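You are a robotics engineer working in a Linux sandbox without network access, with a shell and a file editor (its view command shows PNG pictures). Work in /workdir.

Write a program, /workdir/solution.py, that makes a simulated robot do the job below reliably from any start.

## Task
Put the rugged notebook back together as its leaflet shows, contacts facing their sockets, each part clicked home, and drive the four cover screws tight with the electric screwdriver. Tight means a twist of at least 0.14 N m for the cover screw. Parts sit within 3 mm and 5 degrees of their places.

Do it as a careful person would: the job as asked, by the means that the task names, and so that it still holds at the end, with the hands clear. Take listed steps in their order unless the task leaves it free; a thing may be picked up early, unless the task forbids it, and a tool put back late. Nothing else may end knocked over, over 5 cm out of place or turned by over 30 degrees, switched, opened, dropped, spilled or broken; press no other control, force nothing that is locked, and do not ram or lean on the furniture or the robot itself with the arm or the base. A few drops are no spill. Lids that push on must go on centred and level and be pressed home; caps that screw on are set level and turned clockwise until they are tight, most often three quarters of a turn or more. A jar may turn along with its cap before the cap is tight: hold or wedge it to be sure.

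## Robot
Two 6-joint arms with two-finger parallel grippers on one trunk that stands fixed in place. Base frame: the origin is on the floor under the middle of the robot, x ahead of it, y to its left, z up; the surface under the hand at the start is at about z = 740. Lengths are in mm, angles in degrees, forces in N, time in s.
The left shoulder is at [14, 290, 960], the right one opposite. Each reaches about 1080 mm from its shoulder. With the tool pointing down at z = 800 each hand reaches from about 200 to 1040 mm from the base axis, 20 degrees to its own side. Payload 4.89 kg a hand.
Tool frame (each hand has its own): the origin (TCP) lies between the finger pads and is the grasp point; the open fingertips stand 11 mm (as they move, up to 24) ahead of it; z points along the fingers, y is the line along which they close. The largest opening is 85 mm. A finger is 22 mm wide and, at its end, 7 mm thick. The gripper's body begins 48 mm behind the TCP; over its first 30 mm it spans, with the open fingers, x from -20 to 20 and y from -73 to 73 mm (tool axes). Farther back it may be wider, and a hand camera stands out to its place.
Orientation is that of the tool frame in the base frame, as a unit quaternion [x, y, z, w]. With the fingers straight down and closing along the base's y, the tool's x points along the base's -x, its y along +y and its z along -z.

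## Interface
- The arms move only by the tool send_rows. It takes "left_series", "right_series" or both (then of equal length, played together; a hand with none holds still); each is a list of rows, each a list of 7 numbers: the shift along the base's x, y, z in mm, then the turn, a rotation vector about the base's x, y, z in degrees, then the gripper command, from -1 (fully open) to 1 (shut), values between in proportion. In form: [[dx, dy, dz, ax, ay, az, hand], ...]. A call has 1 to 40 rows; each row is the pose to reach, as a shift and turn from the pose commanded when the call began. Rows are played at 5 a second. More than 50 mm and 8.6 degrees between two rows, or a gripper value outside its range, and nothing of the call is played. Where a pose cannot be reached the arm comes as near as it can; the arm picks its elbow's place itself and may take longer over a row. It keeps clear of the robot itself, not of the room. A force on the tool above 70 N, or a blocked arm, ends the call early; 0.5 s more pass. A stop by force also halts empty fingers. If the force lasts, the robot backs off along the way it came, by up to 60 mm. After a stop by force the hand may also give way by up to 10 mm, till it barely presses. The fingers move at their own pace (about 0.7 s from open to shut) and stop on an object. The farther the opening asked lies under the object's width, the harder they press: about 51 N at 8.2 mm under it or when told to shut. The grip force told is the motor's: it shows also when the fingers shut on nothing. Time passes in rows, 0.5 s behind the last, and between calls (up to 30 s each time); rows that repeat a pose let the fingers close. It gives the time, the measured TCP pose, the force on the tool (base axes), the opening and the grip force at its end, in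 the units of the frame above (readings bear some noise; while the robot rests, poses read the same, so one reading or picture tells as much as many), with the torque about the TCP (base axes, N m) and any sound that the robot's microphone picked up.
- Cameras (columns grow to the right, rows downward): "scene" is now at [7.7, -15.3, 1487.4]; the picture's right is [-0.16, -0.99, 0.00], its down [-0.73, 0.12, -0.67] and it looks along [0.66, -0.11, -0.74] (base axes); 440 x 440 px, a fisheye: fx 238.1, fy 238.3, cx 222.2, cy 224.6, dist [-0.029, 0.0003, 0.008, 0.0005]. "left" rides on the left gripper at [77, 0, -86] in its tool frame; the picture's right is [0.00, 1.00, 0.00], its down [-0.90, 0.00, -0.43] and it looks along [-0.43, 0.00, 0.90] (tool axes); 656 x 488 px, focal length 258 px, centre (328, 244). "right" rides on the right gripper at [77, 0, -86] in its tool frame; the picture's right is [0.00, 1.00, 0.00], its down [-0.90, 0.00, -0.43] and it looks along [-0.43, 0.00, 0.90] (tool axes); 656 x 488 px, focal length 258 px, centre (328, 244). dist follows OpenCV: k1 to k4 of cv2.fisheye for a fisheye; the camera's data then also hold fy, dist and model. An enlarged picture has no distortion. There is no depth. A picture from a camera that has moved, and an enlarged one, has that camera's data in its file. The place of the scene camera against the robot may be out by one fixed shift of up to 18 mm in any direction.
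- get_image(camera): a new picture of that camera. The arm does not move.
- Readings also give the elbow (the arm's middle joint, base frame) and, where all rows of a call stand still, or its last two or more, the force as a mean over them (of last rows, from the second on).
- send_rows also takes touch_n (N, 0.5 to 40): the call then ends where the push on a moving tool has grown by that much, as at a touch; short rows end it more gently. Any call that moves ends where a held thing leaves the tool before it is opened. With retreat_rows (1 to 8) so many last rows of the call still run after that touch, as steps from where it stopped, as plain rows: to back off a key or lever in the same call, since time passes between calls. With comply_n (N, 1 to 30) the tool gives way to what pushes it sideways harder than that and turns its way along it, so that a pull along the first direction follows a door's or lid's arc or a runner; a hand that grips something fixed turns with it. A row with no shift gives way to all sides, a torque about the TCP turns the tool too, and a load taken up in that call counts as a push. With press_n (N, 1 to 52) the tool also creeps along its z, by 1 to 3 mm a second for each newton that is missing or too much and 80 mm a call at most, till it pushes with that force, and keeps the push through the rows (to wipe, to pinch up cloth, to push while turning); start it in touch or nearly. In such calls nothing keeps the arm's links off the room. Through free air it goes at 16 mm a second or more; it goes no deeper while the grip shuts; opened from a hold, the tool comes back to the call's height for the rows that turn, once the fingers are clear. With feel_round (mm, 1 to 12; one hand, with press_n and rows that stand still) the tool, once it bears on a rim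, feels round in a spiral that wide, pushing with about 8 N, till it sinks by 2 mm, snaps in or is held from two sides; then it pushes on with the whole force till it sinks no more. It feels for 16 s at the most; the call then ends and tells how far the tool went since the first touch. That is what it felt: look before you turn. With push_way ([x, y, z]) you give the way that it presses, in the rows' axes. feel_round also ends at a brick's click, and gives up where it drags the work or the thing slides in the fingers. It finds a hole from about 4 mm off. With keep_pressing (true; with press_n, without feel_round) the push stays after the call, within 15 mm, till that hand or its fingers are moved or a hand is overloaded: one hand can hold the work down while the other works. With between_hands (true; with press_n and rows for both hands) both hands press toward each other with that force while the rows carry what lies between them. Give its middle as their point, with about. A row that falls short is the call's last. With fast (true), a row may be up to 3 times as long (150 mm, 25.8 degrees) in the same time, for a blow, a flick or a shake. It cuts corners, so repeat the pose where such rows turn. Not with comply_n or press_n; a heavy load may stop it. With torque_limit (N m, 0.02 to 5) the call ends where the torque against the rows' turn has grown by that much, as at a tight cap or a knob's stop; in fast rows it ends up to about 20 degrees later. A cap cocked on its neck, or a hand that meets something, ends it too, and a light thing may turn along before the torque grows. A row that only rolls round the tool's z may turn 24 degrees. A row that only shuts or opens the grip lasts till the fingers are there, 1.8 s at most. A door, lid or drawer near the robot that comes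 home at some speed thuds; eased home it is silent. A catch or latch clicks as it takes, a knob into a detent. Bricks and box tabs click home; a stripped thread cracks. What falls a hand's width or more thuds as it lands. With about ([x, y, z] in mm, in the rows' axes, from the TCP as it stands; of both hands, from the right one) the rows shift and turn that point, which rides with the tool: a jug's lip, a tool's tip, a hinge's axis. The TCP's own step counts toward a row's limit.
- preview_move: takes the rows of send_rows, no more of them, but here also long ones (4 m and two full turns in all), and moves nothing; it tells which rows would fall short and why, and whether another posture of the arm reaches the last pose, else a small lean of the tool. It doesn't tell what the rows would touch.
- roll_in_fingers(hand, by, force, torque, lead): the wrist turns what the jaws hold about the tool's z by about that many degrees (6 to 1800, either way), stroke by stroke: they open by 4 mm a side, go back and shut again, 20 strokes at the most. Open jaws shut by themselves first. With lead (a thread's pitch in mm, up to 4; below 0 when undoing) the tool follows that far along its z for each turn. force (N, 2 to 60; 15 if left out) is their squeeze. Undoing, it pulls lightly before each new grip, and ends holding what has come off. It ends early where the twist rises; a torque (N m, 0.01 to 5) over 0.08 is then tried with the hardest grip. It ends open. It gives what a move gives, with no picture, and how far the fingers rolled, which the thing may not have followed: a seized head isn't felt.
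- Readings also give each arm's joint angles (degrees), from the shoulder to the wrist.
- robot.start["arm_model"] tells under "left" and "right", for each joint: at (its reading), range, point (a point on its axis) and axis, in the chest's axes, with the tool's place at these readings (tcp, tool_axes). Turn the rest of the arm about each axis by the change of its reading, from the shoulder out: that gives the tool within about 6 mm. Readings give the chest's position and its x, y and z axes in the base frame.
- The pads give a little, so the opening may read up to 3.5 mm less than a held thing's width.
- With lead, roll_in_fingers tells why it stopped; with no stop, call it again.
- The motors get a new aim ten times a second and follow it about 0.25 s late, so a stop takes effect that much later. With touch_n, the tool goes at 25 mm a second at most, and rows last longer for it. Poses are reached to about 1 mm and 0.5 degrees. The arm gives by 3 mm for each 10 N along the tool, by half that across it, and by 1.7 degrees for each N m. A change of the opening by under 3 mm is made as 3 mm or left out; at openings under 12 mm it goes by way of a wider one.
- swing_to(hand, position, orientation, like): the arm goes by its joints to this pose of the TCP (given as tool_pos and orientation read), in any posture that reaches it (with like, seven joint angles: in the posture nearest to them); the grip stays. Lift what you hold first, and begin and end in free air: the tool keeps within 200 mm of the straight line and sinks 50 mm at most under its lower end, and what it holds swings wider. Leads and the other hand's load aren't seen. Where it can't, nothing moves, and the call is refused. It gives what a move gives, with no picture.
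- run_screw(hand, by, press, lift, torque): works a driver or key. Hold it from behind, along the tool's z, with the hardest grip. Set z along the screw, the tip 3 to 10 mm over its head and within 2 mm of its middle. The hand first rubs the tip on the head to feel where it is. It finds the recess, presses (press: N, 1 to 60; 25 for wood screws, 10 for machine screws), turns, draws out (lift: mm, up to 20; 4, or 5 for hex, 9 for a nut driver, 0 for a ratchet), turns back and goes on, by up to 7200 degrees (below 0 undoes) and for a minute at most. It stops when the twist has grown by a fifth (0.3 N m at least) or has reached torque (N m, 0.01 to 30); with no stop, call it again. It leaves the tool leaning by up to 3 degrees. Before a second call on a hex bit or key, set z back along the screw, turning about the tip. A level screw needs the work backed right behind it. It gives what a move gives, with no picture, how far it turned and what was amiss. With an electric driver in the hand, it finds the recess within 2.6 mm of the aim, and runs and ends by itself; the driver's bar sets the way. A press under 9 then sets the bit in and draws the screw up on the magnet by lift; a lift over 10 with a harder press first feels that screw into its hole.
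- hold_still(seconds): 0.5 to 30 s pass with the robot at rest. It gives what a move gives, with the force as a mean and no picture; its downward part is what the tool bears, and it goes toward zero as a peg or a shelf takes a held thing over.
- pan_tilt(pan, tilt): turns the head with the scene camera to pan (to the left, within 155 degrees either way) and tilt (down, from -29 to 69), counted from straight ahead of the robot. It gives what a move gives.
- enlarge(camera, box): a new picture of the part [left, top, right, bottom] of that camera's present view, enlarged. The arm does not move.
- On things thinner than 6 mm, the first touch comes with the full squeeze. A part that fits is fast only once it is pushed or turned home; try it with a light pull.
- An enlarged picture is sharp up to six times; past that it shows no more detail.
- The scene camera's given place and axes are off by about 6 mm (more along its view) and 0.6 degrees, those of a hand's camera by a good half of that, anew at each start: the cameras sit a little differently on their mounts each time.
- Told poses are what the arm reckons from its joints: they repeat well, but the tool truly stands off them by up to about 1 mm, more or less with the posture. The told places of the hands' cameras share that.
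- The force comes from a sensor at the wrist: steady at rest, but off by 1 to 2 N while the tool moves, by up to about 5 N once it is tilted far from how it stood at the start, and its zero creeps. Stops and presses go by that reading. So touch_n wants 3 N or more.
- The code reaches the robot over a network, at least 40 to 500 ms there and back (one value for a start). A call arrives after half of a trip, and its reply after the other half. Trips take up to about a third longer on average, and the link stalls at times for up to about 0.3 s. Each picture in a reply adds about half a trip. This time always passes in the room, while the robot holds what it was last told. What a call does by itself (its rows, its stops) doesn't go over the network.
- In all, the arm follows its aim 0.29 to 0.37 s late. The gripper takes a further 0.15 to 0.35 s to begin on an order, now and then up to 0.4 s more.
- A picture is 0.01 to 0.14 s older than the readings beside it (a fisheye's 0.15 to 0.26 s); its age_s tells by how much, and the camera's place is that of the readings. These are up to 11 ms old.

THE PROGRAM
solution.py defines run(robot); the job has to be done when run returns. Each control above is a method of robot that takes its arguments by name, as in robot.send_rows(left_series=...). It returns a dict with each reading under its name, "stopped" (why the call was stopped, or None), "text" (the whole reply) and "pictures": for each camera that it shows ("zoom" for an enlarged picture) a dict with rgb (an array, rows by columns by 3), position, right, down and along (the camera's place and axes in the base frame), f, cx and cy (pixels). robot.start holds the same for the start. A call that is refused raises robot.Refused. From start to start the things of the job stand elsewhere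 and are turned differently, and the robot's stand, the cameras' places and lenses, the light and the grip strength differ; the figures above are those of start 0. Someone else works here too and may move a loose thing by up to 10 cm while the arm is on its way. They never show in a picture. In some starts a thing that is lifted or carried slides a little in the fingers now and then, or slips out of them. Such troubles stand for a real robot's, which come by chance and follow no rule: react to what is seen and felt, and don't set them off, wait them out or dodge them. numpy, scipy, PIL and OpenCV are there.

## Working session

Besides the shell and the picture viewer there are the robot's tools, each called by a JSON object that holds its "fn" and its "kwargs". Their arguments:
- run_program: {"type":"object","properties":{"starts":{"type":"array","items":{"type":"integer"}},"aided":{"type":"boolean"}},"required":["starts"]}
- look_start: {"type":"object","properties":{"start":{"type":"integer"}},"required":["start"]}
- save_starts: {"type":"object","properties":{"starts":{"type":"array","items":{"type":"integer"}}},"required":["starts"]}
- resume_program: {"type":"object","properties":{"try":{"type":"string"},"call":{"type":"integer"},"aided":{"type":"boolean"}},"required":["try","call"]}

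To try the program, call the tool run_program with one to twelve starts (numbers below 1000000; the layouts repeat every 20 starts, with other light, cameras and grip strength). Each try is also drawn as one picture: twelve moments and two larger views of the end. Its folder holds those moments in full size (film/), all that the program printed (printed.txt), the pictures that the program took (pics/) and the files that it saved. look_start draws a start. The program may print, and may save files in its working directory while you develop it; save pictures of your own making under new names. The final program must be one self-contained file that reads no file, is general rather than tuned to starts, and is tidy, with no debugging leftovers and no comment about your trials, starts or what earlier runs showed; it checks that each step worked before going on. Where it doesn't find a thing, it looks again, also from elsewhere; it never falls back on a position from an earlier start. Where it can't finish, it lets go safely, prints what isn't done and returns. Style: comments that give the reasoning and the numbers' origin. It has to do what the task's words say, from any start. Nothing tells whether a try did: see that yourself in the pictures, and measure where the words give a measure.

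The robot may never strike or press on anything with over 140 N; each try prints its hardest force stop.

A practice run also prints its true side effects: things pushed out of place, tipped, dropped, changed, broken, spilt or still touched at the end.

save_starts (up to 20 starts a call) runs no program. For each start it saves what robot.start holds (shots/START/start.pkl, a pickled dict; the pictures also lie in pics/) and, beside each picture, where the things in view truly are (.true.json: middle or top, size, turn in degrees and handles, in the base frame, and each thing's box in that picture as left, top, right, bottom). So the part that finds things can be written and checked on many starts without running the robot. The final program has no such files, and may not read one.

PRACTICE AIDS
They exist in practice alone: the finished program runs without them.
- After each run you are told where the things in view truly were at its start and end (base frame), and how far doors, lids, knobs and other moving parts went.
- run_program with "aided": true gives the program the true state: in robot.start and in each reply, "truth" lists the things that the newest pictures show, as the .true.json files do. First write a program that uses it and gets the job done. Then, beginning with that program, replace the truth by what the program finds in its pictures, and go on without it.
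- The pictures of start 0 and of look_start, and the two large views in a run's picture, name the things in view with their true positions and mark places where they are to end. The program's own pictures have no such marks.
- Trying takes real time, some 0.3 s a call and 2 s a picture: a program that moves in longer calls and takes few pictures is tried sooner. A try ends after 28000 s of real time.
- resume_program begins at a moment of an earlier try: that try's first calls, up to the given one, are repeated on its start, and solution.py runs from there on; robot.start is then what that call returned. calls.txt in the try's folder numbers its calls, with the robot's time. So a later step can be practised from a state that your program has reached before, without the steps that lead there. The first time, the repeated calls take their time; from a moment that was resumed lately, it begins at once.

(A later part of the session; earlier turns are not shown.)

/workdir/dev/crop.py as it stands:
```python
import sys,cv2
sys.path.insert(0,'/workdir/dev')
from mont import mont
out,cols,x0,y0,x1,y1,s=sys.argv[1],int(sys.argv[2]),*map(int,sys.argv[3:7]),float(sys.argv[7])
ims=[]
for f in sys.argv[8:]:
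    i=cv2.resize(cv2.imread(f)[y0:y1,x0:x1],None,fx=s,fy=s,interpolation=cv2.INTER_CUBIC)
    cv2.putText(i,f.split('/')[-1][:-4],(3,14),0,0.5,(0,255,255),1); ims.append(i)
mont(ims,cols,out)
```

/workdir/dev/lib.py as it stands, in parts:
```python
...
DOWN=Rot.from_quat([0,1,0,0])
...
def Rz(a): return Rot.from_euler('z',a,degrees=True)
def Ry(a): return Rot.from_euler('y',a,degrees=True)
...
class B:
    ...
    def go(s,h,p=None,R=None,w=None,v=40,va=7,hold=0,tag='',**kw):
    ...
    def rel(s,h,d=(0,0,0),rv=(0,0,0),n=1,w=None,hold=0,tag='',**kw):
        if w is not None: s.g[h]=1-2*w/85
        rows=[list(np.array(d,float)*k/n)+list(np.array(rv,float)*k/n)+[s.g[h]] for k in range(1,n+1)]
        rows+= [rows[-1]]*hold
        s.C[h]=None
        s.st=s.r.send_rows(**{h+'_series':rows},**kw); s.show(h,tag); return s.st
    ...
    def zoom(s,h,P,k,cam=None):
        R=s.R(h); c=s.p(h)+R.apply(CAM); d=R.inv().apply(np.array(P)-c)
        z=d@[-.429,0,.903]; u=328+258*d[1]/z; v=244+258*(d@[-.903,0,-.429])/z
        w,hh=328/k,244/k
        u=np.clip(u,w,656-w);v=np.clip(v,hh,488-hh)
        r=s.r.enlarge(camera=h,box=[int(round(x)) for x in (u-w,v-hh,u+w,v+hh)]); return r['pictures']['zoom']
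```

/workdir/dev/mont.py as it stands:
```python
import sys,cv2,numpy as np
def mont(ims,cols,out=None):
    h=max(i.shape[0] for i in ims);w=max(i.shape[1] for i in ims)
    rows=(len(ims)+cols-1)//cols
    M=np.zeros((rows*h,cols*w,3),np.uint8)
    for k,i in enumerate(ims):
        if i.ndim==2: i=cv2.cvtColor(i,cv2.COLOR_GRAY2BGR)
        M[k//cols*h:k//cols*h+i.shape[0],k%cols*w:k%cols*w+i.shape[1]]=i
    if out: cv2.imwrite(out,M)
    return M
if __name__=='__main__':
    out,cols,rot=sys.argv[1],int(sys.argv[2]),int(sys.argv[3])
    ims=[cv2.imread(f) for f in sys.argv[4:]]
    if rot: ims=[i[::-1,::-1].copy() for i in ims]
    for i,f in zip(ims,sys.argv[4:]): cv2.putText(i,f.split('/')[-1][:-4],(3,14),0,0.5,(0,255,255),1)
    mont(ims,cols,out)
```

View /tmp/m.png

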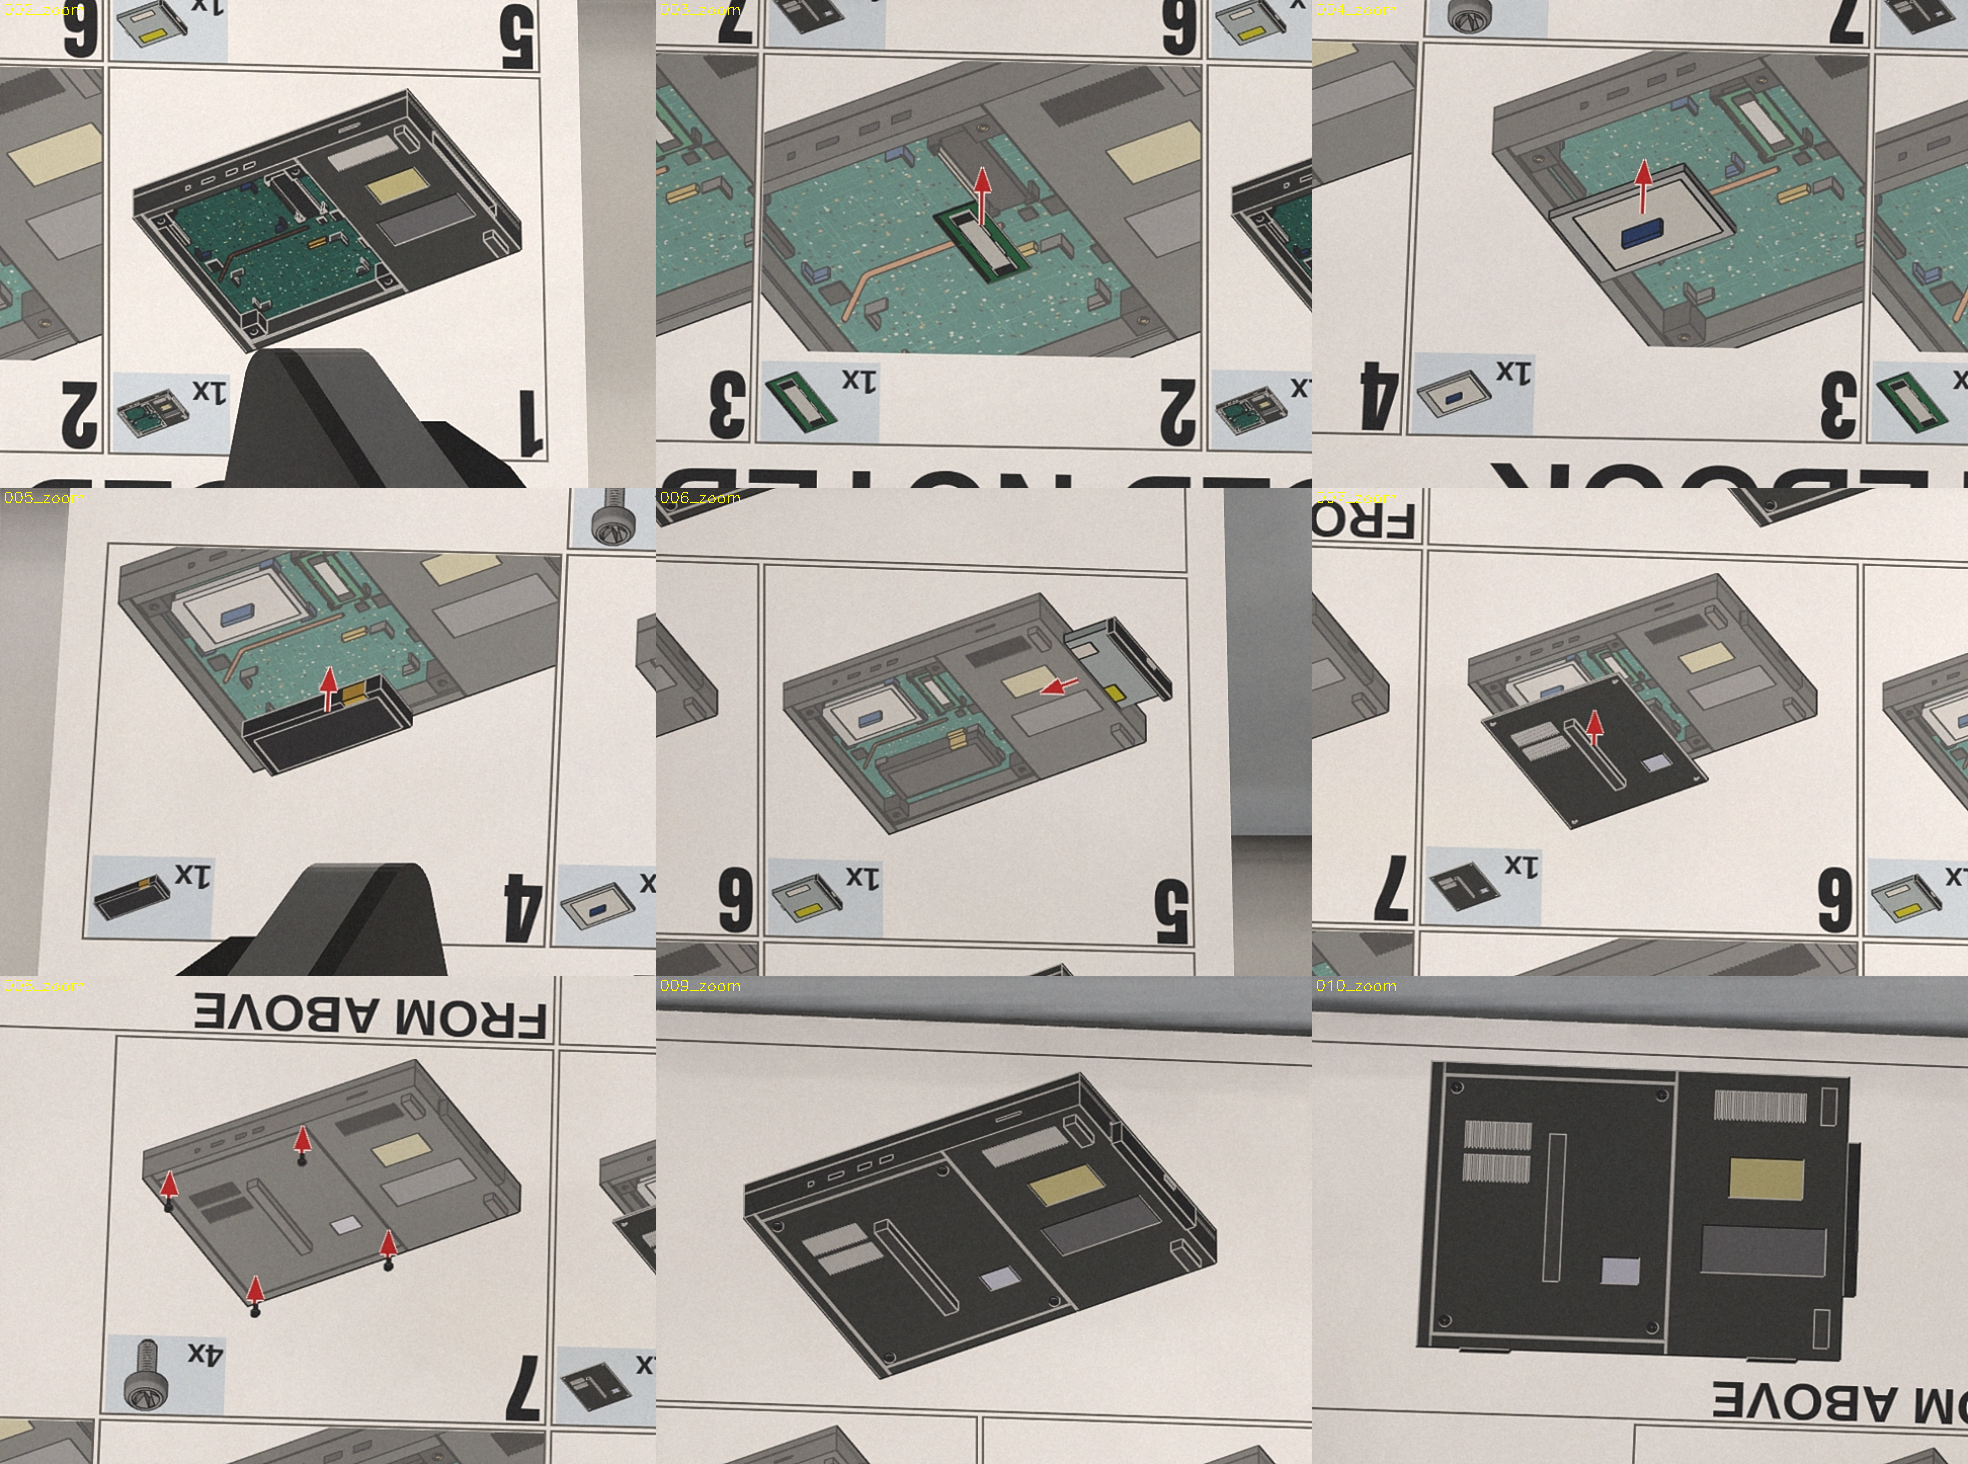

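```bash
cd /workdir; cat runs/013_start3/solution.py; cat runs/013_start3/log.txt | cut -c1-200; tail -32 runs/013_start3/calls.txt
```

```text
import sys; sys.path.insert(0,'/workdir/dev')
from lib import *
def tr(b,h,name):
    r=b.r.get_image(camera=h)
    print([ (t['centre'],t['yaw'],t['tilt'],t['foot_top_z']) for t in r['truth'] if name in t['name']],file=open('log.txt','a'))
def run(robot):
    b=B(robot); h='left'
    N=np.array([490,-70,0.])
    b.go(h,[490,200,900],DOWN)
    # battery
    for name,P,d,psi,seat,w,wo,zg,dz,ztop in (('battery',[370,268],153,-90,[56,-65],54,68,745+20,17,774),):
        R1=Rz(d+psi)*DOWN; R2=Rz(psi)*DOWN; S=N[:2]+seat
        b.go(h,[*P,840],R1,w=wo)
        b.go(h,[*P,zg],R1,v=20,hold=2)
        b.go(h,w=0,hold=4,tag='grip '+name)
        b.go(h,[*P,840],R1,v=20)
        b.go(h,[*S,840],R2,hold=2,v=25,va=5)
        b.go(h,[*S,zg+dz+12],R2,v=20,hold=2)
        b.rel(h,[0,0,-20],n=20,touch_n=4,tag='touch')
        for f in (15,30,45):
            b.rel(h,n=8,press_n=f,comply_n=3,tag=f'press {f}')
            if 'snap' in b.st['text']: break
        b.go(h,w=w+8,hold=4)
        b.go(h,[*S,860],R2,v=20); tr(b,h,name)
    b.go(h,[500,400,1000],DOWN)
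    h='right'
    P=[448,-401]; R1=Rz(77)*DOWN; S=N[:2]+[0,-64]
    b.go(h,[*P,850],R1,w=28)
    b.go(h,[*P,744.5+24],R1,v=20,hold=2)
    b.go(h,w=0,hold=4,tag='grip cover')
    b.go(h,[*P,835],R1,v=20); tr(b,h,'base cover')
    b.go(h,[*S,835],DOWN,v=25,va=5,hold=2); tr(b,h,'base cover')
    b.go(h,[*S,815],DOWN,v=10,hold=2)
    b.rel(h,[0,0,-20],n=20,touch_n=4,tag='touch'); tr(b,h,'base cover')
    for f in (15,30,45):
        b.rel(h,n=8,press_n=f,comply_n=3,tag=f'press {f}')
        if 'snap' in b.st['text']: break
    b.go(h,w=24,hold=4)
    b.go(h,[*S,950],DOWN,v=20,w=85); tr(b,h,'base cover')

    P=[681.6,-81]; R1=Rz(-4)*DOWN
    b.go(h,[*S,1040],DOWN,w=70)
    b.go(h,[*P,1040],R1,hold=2); b.pic(h)
    b.go(h,[*P,945],R1,v=20,hold=2)
    b.go(h,w=0,hold=4,tag='grip driver'); b.pic(h)
    b.go(h,[*P,1040],R1,v=15,hold=2,tag='lifted'); tr(b,h,'screwdriver')
 e[-0.1  0.4 -1. ] t 142.2 left [489.9, 200.4, 899.0] [-0.0, 0.1, -0.1] F [0.0, -0.6, -0.3] T [0.09, -0.01, -0.02] w 0.0 g 36.3 |  
 e[ 0.3  0.4 -0.5] t 144.9 left [370.3, 268.4, 839.5] [0.1, 0.1, 63.1] F [0.5, -0.5, 0.4] T [0.08, 0.06, -0.01] w 68.8 g 0.1 |  
 e[ 0.1 -0.1 -0.5] t 146.9 left [370.1, 267.9, 764.5] [0.1, -0.1, 63.0] F [0.5, -0.7, -0.1] T [0.13, 0.08, 0.0] w 68.8 g 0.1 |  
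grip battery e[-0.2 -0.1 -0.3] t 149.2 left [369.8, 267.9, 764.7] [0.1, -0.1, 63.0] F [0.7, 0.1, -0.9] T [0.09, 0.01, 0.01] w 54.0 g 49.0 |  
 e[ 0.2  0.  -0.4] t 150.8 left [370.2, 268.0, 839.6] [0.1, -0.1, 63.0] F [-0.1, 0.0, -3.5] T [0.0, -0.01, -0.03] w 54.0 g 48.6 |  
 e[ 0.1  0.2 -0.4] t 158.1 left [546.1, -134.8, 839.6] [0.2, 0.1, -89.8] F [-0.5, 0.3, -3.1] T [-0.04, -0.07, 0.0] w 54.0 g 49.0 |  
 e[ 0.2 -0.3  0.2] t 159.9 left [546.2, -135.3, 794.2] [0.2, 0.1, -89.8] F [-0.1, -1.0, -1.2] T [-0.07, 0.02, -0.06] w 54.0 g 49.1 |  
touch t 161.5 left [545.8, -135.6, 790.5] [0.2, -0.0, -89.9] F [0.3, -0.7, -2.8] T [-0.08, 0.03, -0.03] w 54.0 g 49.1 | stopped in row 5 (left hand): the force on the tool changed  
press 15 t 163.9 left [545.9, -135.7, 787.8] [0.1, -0.1, -89.9] F [-0.4, -0.5, 11.3] T [0.04, 0.19, -0.02] w 54.0 g 49.2 |  
press 30 t 166.2 left [546.1, -136.0, 787.6] [0.2, -0.1, -90.1] F [-1.2, 0.2, 27.2] T [0.02, 0.16, -0.02] w 54.0 g 48.9 |  
press 45 t 168.6 left [545.9, -135.9, 786.6] [0.2, -0.2, -90.1] F [-3.1, 0.9, 43.1] T [0.13, 0.22, -0.01] w 54.0 g 49.8 |  ['heard: snap']
 e[0. 0. 0.] t 172.0 left [545.9, -135.9, 786.6] [0.2, -0.2, -90.1] F [-0.1, 0.2, -0.4] T [-0.02, -0.02, 0.0] w 62.3 g 0.1 |  
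 e[ -3.1   2.3 -23.4] t 173.6 left [542.9, -132.7, 836.6] [0.2, 0.3, -90.1] F [-0.2, -0.1, -0.4] T [0.03, 0.0, -0.01] w 62.3 g 0.0 |  
[([546.0, -136.0, 766.0], -90.0, 0, [757.0, 774.0])]
 e[-0.2  0.3  0.7] t 177.3 left [499.8, 400.3, 1000.7] [-0.3, -0.2, 0.2] F [0.1, -0.2, 0.1] T [0.03, 0.0, -0.01] w 62.3 g 0.1 |  
 e[-0.2  0.1  0.5] t 180.3 right [447.8, -400.9, 850.5] [-0.1, 0.1, 77.1] F [0.2, 0.2, -0.3] T [-0.01, 0.03, 0.01] w 28.5 g 0.0 |  
 e[-0.4 -0.2  0.1] t 182.4 right [447.6, -401.2, 768.6] [0.1, 0.1, 77.1] F [0.1, 0.3, 0.1] T [-0.02, 0.03, 0.01] w 28.5 g 0.1 |  
grip cover e[-0.5 -0.2  0.2] t 184.8 right [447.5, -401.2, 768.7] [0.1, 0.1, 77.0] F [-0.2, -0.2, -0.2] T [0.02, -0.03, -0.01] w 12.9 g 50.0 |  
 e[-0.4 -0.1  0.3] t 186.3 right [447.6, -401.1, 835.3] [0.1, 0.1, 77.1] F [0.0, 0.2, -1.9] T [-0.03, 0.03, -0.01] w 12.9 g 49.7 |  
[([448.0, -401.0, 814.0], -13.0, 0, [806.0, 821.0])]
 e[-0.2 -0.3  0.3] t 190.9 right [489.8, -134.3, 835.3] [0.3, 0.2, 0.2] F [-0.1, 0.0, -2.0] T [0.01, 0.0, 0.0] w 12.9 g 50.1 |  
[([491.0, -134.0, 813.0], -90.0, 0, [806.0, 821.0])]
 e[-0.1 -0.5  0.2] t 192.8 right [489.9, -134.5, 815.2] [0.3, 0.2, 0.3] F [-0.1, 0.0, -1.6] T [0.01, 0.0, -0.01] w 12.9 g 49.9 |  
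touch t 195.7 right [489.8, -134.4, 807.0] [0.0, 0.1, 0.2] F [-0.4, -0.1, 0.6] T [0.02, 0.0, -0.02] w 12.9 g 49.5 | stopped in row 12 (right hand): the force on the tool change 
[([490.0, -135.0, 785.0], -90.0, 0, [778.0, 792.0])]
press 15 t 198.2 right [489.9, -134.4, 806.8] [0.0, 0.1, 0.2] F [-3.1, -1.7, 13.0] T [0.01, 0.1, -0.03] w 12.9 g 49.7 |  
press 30 t 200.6 right [489.2, -134.9, 806.0] [0.1, -0.1, 0.2] F [-3.6, 0.8, 25.9] T [-0.16, -0.25, -0.05] w 12.9 g 49.4 |  ['heard: snap']
 e[0. 0. 0.] t 203.6 right [489.2, -134.9, 806.0] [0.1, -0.1, 0.1] F [0.1, 0.2, 0.3] T [0.0, 0.01, 0.01] w 24.3 g 0.0 |  
 e[ -1.8  -0.9 -12. ] t 206.0 right [488.2, -134.9, 938.0] [0.1, 0.3, -0.3] F [0.1, 0.2, -0.4] T [-0.03, 0.01, -0.02] w 85.1 g 0.0 |  
[([490.0, -135.0, 784.0], -90.0, 0, [777.0, 791.0])]
 e[-0.4  0.   0. ] t 207.5 right [489.6, -134.0, 1040.0] [-0.2, -0.2, 0.1] F [-0.1, 0.4, -0.3] T [-0.05, 0.0, 0.0] w 70.3 g 0.0 |  
 e[ 0.3  0.1 -0.3] t 209.7 right [681.9, -80.9, 1039.7] [0.0, -0.2, -3.8] F [-0.2, 0.2, -0.6] T [-0.02, -0.03, -0.01] w 70.3 g 0.1 |  
 e[ 0.2  0.2 -0.3] t 212.0 right [681.8, -80.8, 944.7] [0.0, -0.2, -3.8] F [0.0, 0.3, 0.0] T [-0.03, 0.01, -0.01] w 70.3 g 0.2 |  
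grip driver e[ 0.2  0.2 -0.3] t 214.4 right [681.8, -80.8, 944.7] [0.0, -0.2, -3.8] F [0.2, 0.4, 0.0] T [-0.03, 0.03, -0.01] w 42.2 g 49.0 |  
lifted e[ 0.   0.  -0.2] t 217.1 right [681.6, -81.0, 1039.8] [0.0, -0.2, -3.8] F [0.2, 0.0, -3.7] T [0.04, 0.03, 0.0] w 42.2 g 49.9 |  
76 159.9 s send_rows
77 161.5 s send_rows
78 163.9 s send_rows
79 166.2 s send_rows
80 168.6 s send_rows
81 172.0 s send_rows
82 173.6 s send_rows
83 173.7 s get_image
84 177.3 s send_rows
85 180.3 s send_rows
86 182.4 s send_rows
87 184.8 s send_rows
88 186.3 s send_rows
89 186.4 s get_image
90 190.9 s send_rows
91 191.0 s get_image
92 192.8 s send_rows
93 195.7 s send_rows
94 195.8 s get_image
95 198.2 s send_rows
96 200.6 s send_rows
97 203.6 s send_rows
98 206.0 s send_rows
99 206.1 s get_image
100 207.5 s send_rows
101 209.7 s send_rows
102 209.8 s get_image
103 212.0 s send_rows
104 214.4 s send_rows
105 214.5 s get_image
106 217.1 s send_rows
107 217.2 s get_image
```

```bash
cd /workdir; cat > solution.py <<'EOF'
import sys; sys.path.insert(0,'/workdir/dev')
from lib import *
def tr(b,h,name):
    r=b.r.get_image(camera=h)
    print([ (t['centre'],t.get('yaw'),t.get('tilt'),t.get('now')) for t in r['truth'] if name in t['name']],file=open('log.txt','a'))
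def run(robot):
    b=B(robot); h='right'
    S=[716.2,-270]; H=[588,-51]
    b.go(h,[560,-270,1040],DOWN,w=20)
    b.go(h,[*S,900],DOWN)
    b.go('left',[570,110,850],Rz(-90)*Ry(-45)*DOWN,w=85)
    b.go(h,[*S,800],DOWN,hold=2); b.zoom(h,[*S,760],3)
    b.go(h,[*S,779],DOWN,v=10,hold=2); b.zoom(h,[*S,760],3)
    b.go(h,w=0,hold=4,tag='grip'); b.zoom(h,[*S,760],3)
    b.go(h,[*S,795],DOWN,v=5,hold=2); b.zoom(h,[*S,775],3)
    b.go(h,[*S,860],DOWN,v=20)
    b.go(h,[588,-270,860],DOWN,v=30)
    b.go(h,[*H,860],DOWN,v=30)
    b.go(h,[*H,819],DOWN,v=15,hold=2); b.zoom(h,[*H,790],3); b.zoom('left',[*H,790],6); tr(b,'left','cover screw')
    b.rel(h,[0,0,-15],n=15,touch_n=3,tag='touch'); b.zoom(h,[*H,790],3); b.zoom('left',[*H,790],6); tr(b,'left','cover screw')
    b.go(h,w=20,hold=4,tag='open'); b.zoom(h,[*H,790],3); b.zoom('left',[*H,790],6); tr(b,'left','cover screw')
    b.rel(h,[0,0,30],n=3); b.zoom('left',[*H,790],6); tr(b,'left','cover screw')
EOF
```

```text
(no output)
```

{"fn": "resume_program", "kwargs": {"try": "013_start3", "call": 100, "aided": true}}

```text
start 3: the program ran to its end; ended at 240 s after 29 calls; force stops 0; side effects: none; picture: runs/021_start3/film.png
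truly, at the start (base frame, mm): short memory module middle [691.0, 83.0, 756.0], turned -108.0 degrees; tabbed hard disk middle [667.0, 307.0, 749.0], turned -165.0 degrees; flat battery pack middle [371.0, 268.0, 748.0], turned 63.0 degrees; modular optical drive middle [505.0, 232.0, 771.0], turned 180.0 degrees; vented base cover middle [448.0, -401.0, 747.0], turned -13.0 degrees; cover screw middle [716.0, -270.0, 752.0], turned -124.0 degrees; cover screw middle [699.0, -295.0, 752.0], turned -124.0 degrees; cover screw middle [682.0, -320.0, 752.0], turned -124.0 degrees; cover screw middle [665.0, -345.0, 752.0], turned -124.0 degrees; electric cross screwdriver middle [682.0, -81.0, 899.0], turned -94.0 degrees; way bar (green end pushed in: it drives in; red: o middle [677.0, -81.0, 848.0], slid to 5.0 (shut -5.0, open 5.0); foam rib middle [691.0, 83.0, 747.0], turned -108.0 degrees; rugged notebook middle [490.0, -70.0, 765.0], turned -90.0 degrees; electric cross screwdriver shaft middle [682.0, -81.0, 795.0], turned to 0.0 degrees (shut 0.0, open 360.0); blue screw stand middle [690.0, -308.0, 745.0], turned -124.0 degrees; tool block middle [683.0, -81.0, 775.0], turned -94.0 degrees
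truly, at the end (base frame, mm): modular optical drive middle [491.0, 38.0, 772.0], turned 180.0 degrees; vented base cover middle [490.0, -135.0, 784.0], turned -90.0 degrees; cover screw middle [699.0, -295.0, 752.0], turned -124.0 degrees; cover screw middle [682.0, -320.0, 752.0], turned -124.0 degrees; cover screw middle [665.0, -345.0, 752.0], turned -124.0 degrees; way bar (green end pushed in: it drives in; red: o middle [677.0, -81.0, 848.0], slid to 5.0 (shut -5.0, open 5.0); tool block middle [683.0, -81.0, 775.0], turned -94.0 degrees; electric cross screwdriver middle [682.0, -81.0, 899.0], turned -94.0 degrees; rugged notebook middle [490.0, -70.0, 765.0], turned -90.0 degrees; foam rib middle [691.0, 83.0, 747.0], turned -108.0 degrees; foam block middle [505.0, 231.0, 749.0], turned -90.0 degrees; blue screw stand middle [690.0, -308.0, 745.0], turned -124.0 degrees; leaflet middle [864.0, 163.0, 873.0], turned -89.0 degrees; heat sink middle [580.0, 455.0, 760.0], turned -90.0 degrees; cooler fan middle [440.0, 455.0, 748.0], turned -90.0 degrees; long memory module middle [580.0, 546.0, 765.0], turned -90.0 degrees
truly, parts that move: way bar (green end pushed in: it drives in; red: o slides from -5 (shut) to 5 (open) mm: 5 at the start, 5 to 5 on the way, 5 at the end; electric cross screwdriver shaft turns from 0 (shut) to 360 (open) degrees: 0 at the start, 0 to 0 on the way, 0 at the end
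```

```bash
cd /workdir; cat runs/021_start3/log.txt; python dev/mont.py /tmp/m.png 3 0 $(ls runs/021_start3/pics/*zoom.png | tail -12)
```

```text
 e[ 0.3 -0.5 -0.1] t 208.0 right [560.3, -270.5, 1039.9] [0.1, 0.1, 0.0] F [0.0, 0.2, 0.1] T [-0.03, 0.0, 0.0] w 19.8 g 0.1 |  
 e[ 0.5  0.  -1.3] t 210.0 right [716.7, -270.0, 898.7] [-0.1, 0.2, -0.0] F [0.3, -0.4, 0.0] T [0.05, 0.02, -0.01] w 19.8 g 0.0 |  
 e[-0.3  0.1 -0.2] t 213.7 left [569.7, 110.1, 849.8] [0.0, -44.9, -90.1] F [-1.4, -0.4, -1.0] T [-0.14, -0.11, 0.19] w 85.1 g 0.0 |  
 e[0.  0.2 0.7] t 215.5 right [716.2, -269.8, 800.7] [0.0, 0.0, 0.0] F [0.0, -0.1, -0.1] T [0.02, 0.0, 0.03] w 19.8 g 0.1 |  
 e[-0.1  0.   0.8] t 217.5 right [716.1, -270.0, 779.8] [0.0, 0.0, 0.0] F [0.7, 0.1, 0.0] T [0.0, 0.09, 0.01] w 19.8 g 0.1 |  
grip e[0.  0.  0.9] t 220.0 right [716.2, -270.0, 779.9] [0.0, 0.0, 0.0] F [0.5, 0.3, 0.5] T [-0.03, 0.07, 0.01] w 8.7 g 49.7 |  
 e[-0.2 -0.1  0.9] t 222.1 right [716.0, -270.1, 795.9] [0.0, 0.0, 0.0] F [0.2, 0.5, -0.6] T [-0.06, 0.03, -0.02] w 8.7 g 49.9 |  
 e[0.  0.  0.6] t 223.9 right [716.2, -270.0, 860.6] [0.0, 0.0, 0.0] F [0.0, 0.0, -0.3] T [0.01, 0.0, 0.0] w 8.7 g 49.9 |  
 e[-0.2  0.3  0.5] t 225.7 right [587.8, -269.7, 860.5] [0.0, 0.0, 0.0] F [0.1, 0.1, -0.2] T [0.03, 0.03, 0.0] w 6.1 g 1.3 |  
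 t 226.3 right [588.0, -263.2, 860.7] [-0.1, 0.0, 0.0] F [-0.1, 0.0, 0.0] T [0.0, -0.01, -0.01] w 0.0 g 40.3 | stopped in row 1 (right hand): the held thing left the tool; ['heard: thud']
 e[ 0.  -0.3  0.1] t 230.5 right [588.0, -51.3, 819.1] [-0.1, 0.0, 0.0] F [-0.3, -0.2, -0.2] T [0.06, -0.07, 0.0] w 0.0 g 40.1 |  
[([682.0, -320.0, 752.0], -124.0, 0, None), ([665.0, -345.0, 752.0], -124.0, 0, None)]
touch t 234.8 right [588.2, -51.0, 804.4] [-0.1, 0.0, 0.0] F [0.0, 0.0, -0.4] T [0.01, -0.01, -0.01] w 0.0 g 40.0 |  
[([682.0, -320.0, 752.0], -124.0, 0, None), ([665.0, -345.0, 752.0], -124.0, 0, None)]
open e[0.  0.  0.2] t 237.4 right [588.2, -51.0, 804.6] [-0.1, 0.0, 0.0] F [0.1, 0.0, 0.1] T [-0.02, 0.0, 0.0] w 20.1 g 0.1 |  
[([682.0, -320.0, 752.0], -124.0, 0, None), ([665.0, -345.0, 752.0], -124.0, 0, None)]
 t 239.3 right [587.7, -50.9, 834.3] [0.0, 0.0, 0.0] F [0.1, 0.1, -0.4] T [-0.02, 0.01, -0.02] w 20.1 g 0.1 |  
[([682.0, -320.0, 752.0], -124.0, 0, None), ([665.0, -345.0, 752.0], -124.0, 0, None)]
```

View /tmp/m.png

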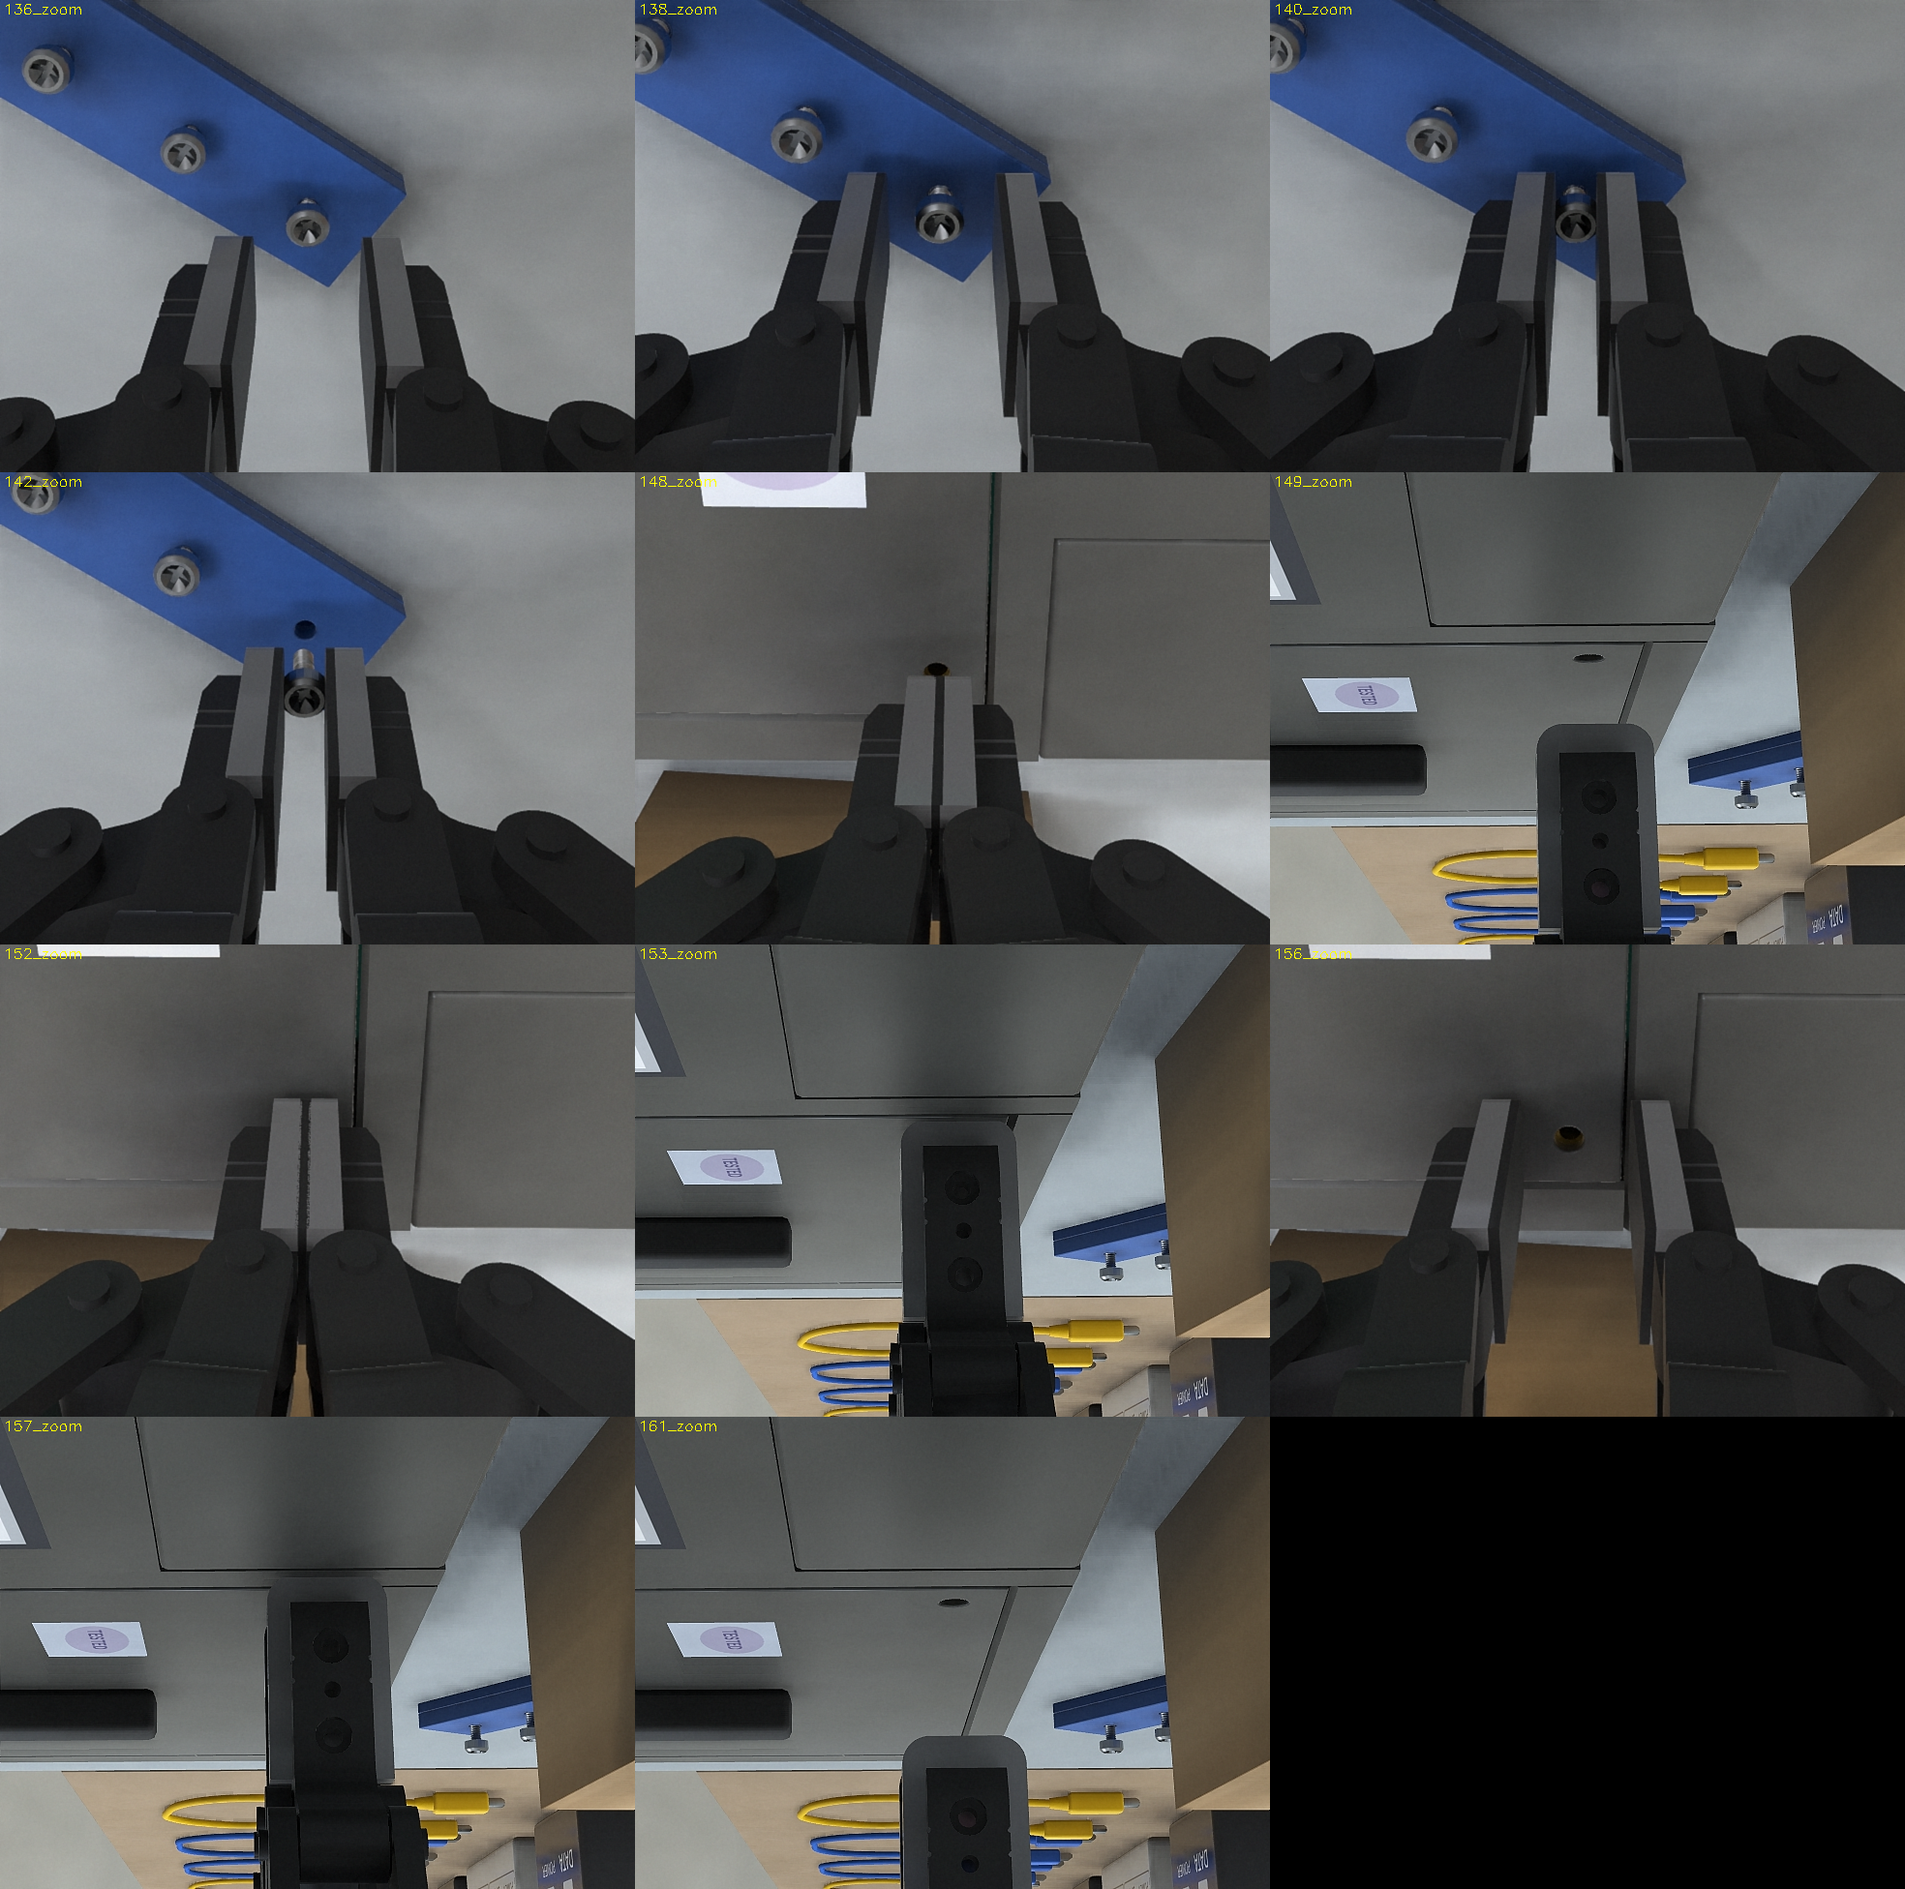

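```bash
cd /workdir; sed -i 's/b.go(h,\[\*S,779\]/b.go(h,[*S,775.2]/; s/\[\*H,819\]/[*H,815]/; s/,860\]/,835]/g' solution.py; cat solution.py | tail -14
```

```text
    b.go(h,[560,-270,1040],DOWN,w=20)
    b.go(h,[*S,900],DOWN)
    b.go('left',[570,110,850],Rz(-90)*Ry(-45)*DOWN,w=85)
    b.go(h,[*S,800],DOWN,hold=2); b.zoom(h,[*S,760],3)
    b.go(h,[*S,775.2],DOWN,v=10,hold=2); b.zoom(h,[*S,760],3)
    b.go(h,w=0,hold=4,tag='grip'); b.zoom(h,[*S,760],3)
    b.go(h,[*S,795],DOWN,v=5,hold=2); b.zoom(h,[*S,775],3)
    b.go(h,[*S,835],DOWN,v=20)
    b.go(h,[588,-270,835],DOWN,v=30)
    b.go(h,[*H,835],DOWN,v=30)
    b.go(h,[*H,815],DOWN,v=15,hold=2); b.zoom(h,[*H,790],3); b.zoom('left',[*H,790],6); tr(b,'left','cover screw')
    b.rel(h,[0,0,-15],n=15,touch_n=3,tag='touch'); b.zoom(h,[*H,790],3); b.zoom('left',[*H,790],6); tr(b,'left','cover screw')
    b.go(h,w=20,hold=4,tag='open'); b.zoom(h,[*H,790],3); b.zoom('left',[*H,790],6); tr(b,'left','cover screw')
    b.rel(h,[0,0,30],n=3); b.zoom('left',[*H,790],6); tr(b,'left','cover screw')
```

{"fn": "resume_program", "kwargs": {"try": "013_start3", "call": 100, "aided": true}}

```text
start 3: the program ran to its end; ended at 238 s after 29 calls; force stops 0; side effects: none; picture: runs/022_start3/film.png
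truly, at the start (base frame, mm): short memory module middle [691.0, 83.0, 756.0], turned -108.0 degrees; tabbed hard disk middle [667.0, 307.0, 749.0], turned -165.0 degrees; flat battery pack middle [371.0, 268.0, 748.0], turned 63.0 degrees; modular optical drive middle [505.0, 232.0, 771.0], turned 180.0 degrees; vented base cover middle [448.0, -401.0, 747.0], turned -13.0 degrees; cover screw middle [716.0, -270.0, 752.0], turned -124.0 degrees; cover screw middle [699.0, -295.0, 752.0], turned -124.0 degrees; cover screw middle [682.0, -320.0, 752.0], turned -124.0 degrees; cover screw middle [665.0, -345.0, 752.0], turned -124.0 degrees; electric cross screwdriver middle [682.0, -81.0, 899.0], turned -94.0 degrees; way bar (green end pushed in: it drives in; red: o middle [677.0, -81.0, 848.0], slid to 5.0 (shut -5.0, open 5.0); foam rib middle [691.0, 83.0, 747.0], turned -108.0 degrees; rugged notebook middle [490.0, -70.0, 765.0], turned -90.0 degrees; electric cross screwdriver shaft middle [682.0, -81.0, 795.0], turned to 0.0 degrees (shut 0.0, open 360.0); blue screw stand middle [690.0, -308.0, 745.0], turned -124.0 degrees; tool block middle [683.0, -81.0, 775.0], turned -94.0 degrees
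truly, at the end (base frame, mm): modular optical drive middle [491.0, 38.0, 772.0], turned -180.0 degrees; vented base cover middle [490.0, -135.0, 784.0], turned -90.0 degrees; cover screw middle [588.0, -52.0, 780.0], turned -124.0 degrees; cover screw middle [699.0, -295.0, 752.0], turned -124.0 degrees; cover screw middle [682.0, -320.0, 752.0], turned -124.0 degrees; cover screw middle [665.0, -345.0, 752.0], turned -124.0 degrees; way bar (green end pushed in: it drives in; red: o middle [677.0, -81.0, 848.0], slid to 5.0 (shut -5.0, open 5.0); tool block middle [683.0, -81.0, 775.0], turned -94.0 degrees; electric cross screwdriver middle [682.0, -81.0, 899.0], turned -94.0 degrees; rugged notebook middle [490.0, -70.0, 765.0], turned -90.0 degrees; foam rib middle [691.0, 83.0, 747.0], turned -108.0 degrees; foam block middle [505.0, 231.0, 749.0], turned -90.0 degrees; blue screw stand middle [690.0, -308.0, 745.0], turned -124.0 degrees; leaflet middle [864.0, 163.0, 873.0], turned -89.0 degrees; heat sink middle [580.0, 455.0, 760.0], turned -90.0 degrees; cooler fan middle [440.0, 455.0, 748.0], turned -90.0 degrees
truly, parts that move: way bar (green end pushed in: it drives in; red: o slides from -5 (shut) to 5 (open) mm: 5 at the start, 5 to 5 on the way, 5 at the end; electric cross screwdriver shaft turns from 0 (shut) to 360 (open) degrees: 0 at the start, 0 to 0 on the way, 0 at the end
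```

```bash
cd /workdir; cat runs/022_start3/log.txt; python dev/crop.py /tmp/m.png 4 128 94 528 394 1.2 $(ls runs/022_start3/pics/*zoom.png | tail -12)
```

```text
 e[ 0.3 -0.5 -0.1] t 208.0 right [560.3, -270.5, 1039.9] [0.1, 0.1, 0.0] F [0.0, 0.2, 0.1] T [-0.03, 0.0, 0.0] w 19.8 g 0.1 |  
 e[ 0.2  0.  -1.1] t 210.0 right [716.4, -270.0, 898.9] [-0.1, 0.2, -0.0] F [0.2, -0.1, -0.3] T [0.02, 0.0, -0.01] w 19.8 g 0.0 |  
 e[-0.2 -0.4  0.2] t 213.7 left [569.8, 109.6, 850.2] [-0.0, -45.0, -90.2] F [-1.4, -0.2, -0.6] T [-0.12, -0.11, 0.19] w 85.1 g 0.0 |  
 e[ 0.1  0.  -0.4] t 215.5 right [716.3, -270.0, 799.6] [0.0, 0.0, 0.0] F [0.1, -0.1, -0.2] T [0.03, 0.01, 0.02] w 19.8 g 0.1 |  
 e[ 0.1 -0.2 -0.5] t 217.5 right [716.3, -270.2, 774.7] [0.0, 0.0, 0.0] F [0.4, 0.0, 0.0] T [0.0, 0.06, 0.01] w 19.8 g 0.1 |  
grip e[ 0.  -0.2 -0.4] t 220.0 right [716.2, -270.2, 774.8] [0.0, 0.0, 0.0] F [0.4, 0.2, 0.4] T [-0.04, 0.07, 0.01] w 8.7 g 49.7 |  
 e[ 0.  -0.3 -0.2] t 222.1 right [716.2, -270.3, 794.8] [0.0, 0.0, 0.0] F [0.2, 0.6, -0.5] T [-0.09, 0.03, -0.02] w 8.7 g 49.9 |  
 e[ 0.3 -0.2 -0.3] t 223.7 right [716.5, -270.2, 834.7] [0.0, 0.1, 0.0] F [0.2, 0.4, -0.2] T [-0.03, 0.02, 0.0] w 8.7 g 49.9 |  
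 e[0.2 0.3 0. ] t 225.4 right [588.2, -269.7, 835.0] [-0.1, 0.0, 0.0] F [0.3, 0.2, 0.2] T [-0.01, 0.05, -0.02] w 8.7 g 49.7 |  
 e[ 0.4  0.3 -0.5] t 227.9 right [588.4, -50.7, 834.5] [-0.1, 0.1, -0.0] F [-0.2, 0.0, 0.0] T [0.04, -0.02, -0.01] w 8.7 g 49.8 |  
 e[ 0.4  0.2 -0.6] t 229.4 right [588.4, -50.8, 814.4] [-0.1, 0.0, 0.0] F [0.0, 0.3, 0.0] T [-0.06, 0.0, -0.03] w 8.7 g 50.0 |  
[([588.0, -51.0, 792.0], -124.0, 2, None), ([682.0, -320.0, 752.0], -124.0, 0, None), ([665.0, -345.0, 752.0], -124.0, 0, None)]
touch t 233.0 right [588.4, -51.4, 804.7] [-0.1, 0.0, 0.0] F [-0.2, 0.2, 0.0] T [-0.02, -0.03, 0.0] w 8.7 g 50.1 | stopped in row 12 (right hand): the force on the tool change 
[([588.0, -51.0, 782.0], -123.0, 0, None), ([682.0, -320.0, 752.0], -124.0, 0, None), ([665.0, -345.0, 752.0], -124.0, 0, None)]
open e[0.1 0.  0.2] t 235.6 right [588.5, -51.4, 804.9] [-0.1, 0.0, 0.0] F [-0.1, 0.2, 0.0] T [-0.03, -0.03, 0.01] w 20.5 g 0.1 |  
[([588.0, -52.0, 780.0], -124.0, 0, None), ([682.0, -320.0, 752.0], -124.0, 0, None), ([665.0, -345.0, 752.0], -124.0, 0, None)]
 t 237.6 right [588.3, -51.2, 834.9] [0.0, 0.0, 0.0] F [0.3, 0.0, -0.3] T [0.01, 0.05, -0.03] w 20.5 g 0.0 |  
[([588.0, -52.0, 780.0], -124.0, 0, None), ([682.0, -320.0, 752.0], -124.0, 0, None), ([665.0, -345.0, 752.0], -124.0, 0, None)]
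```

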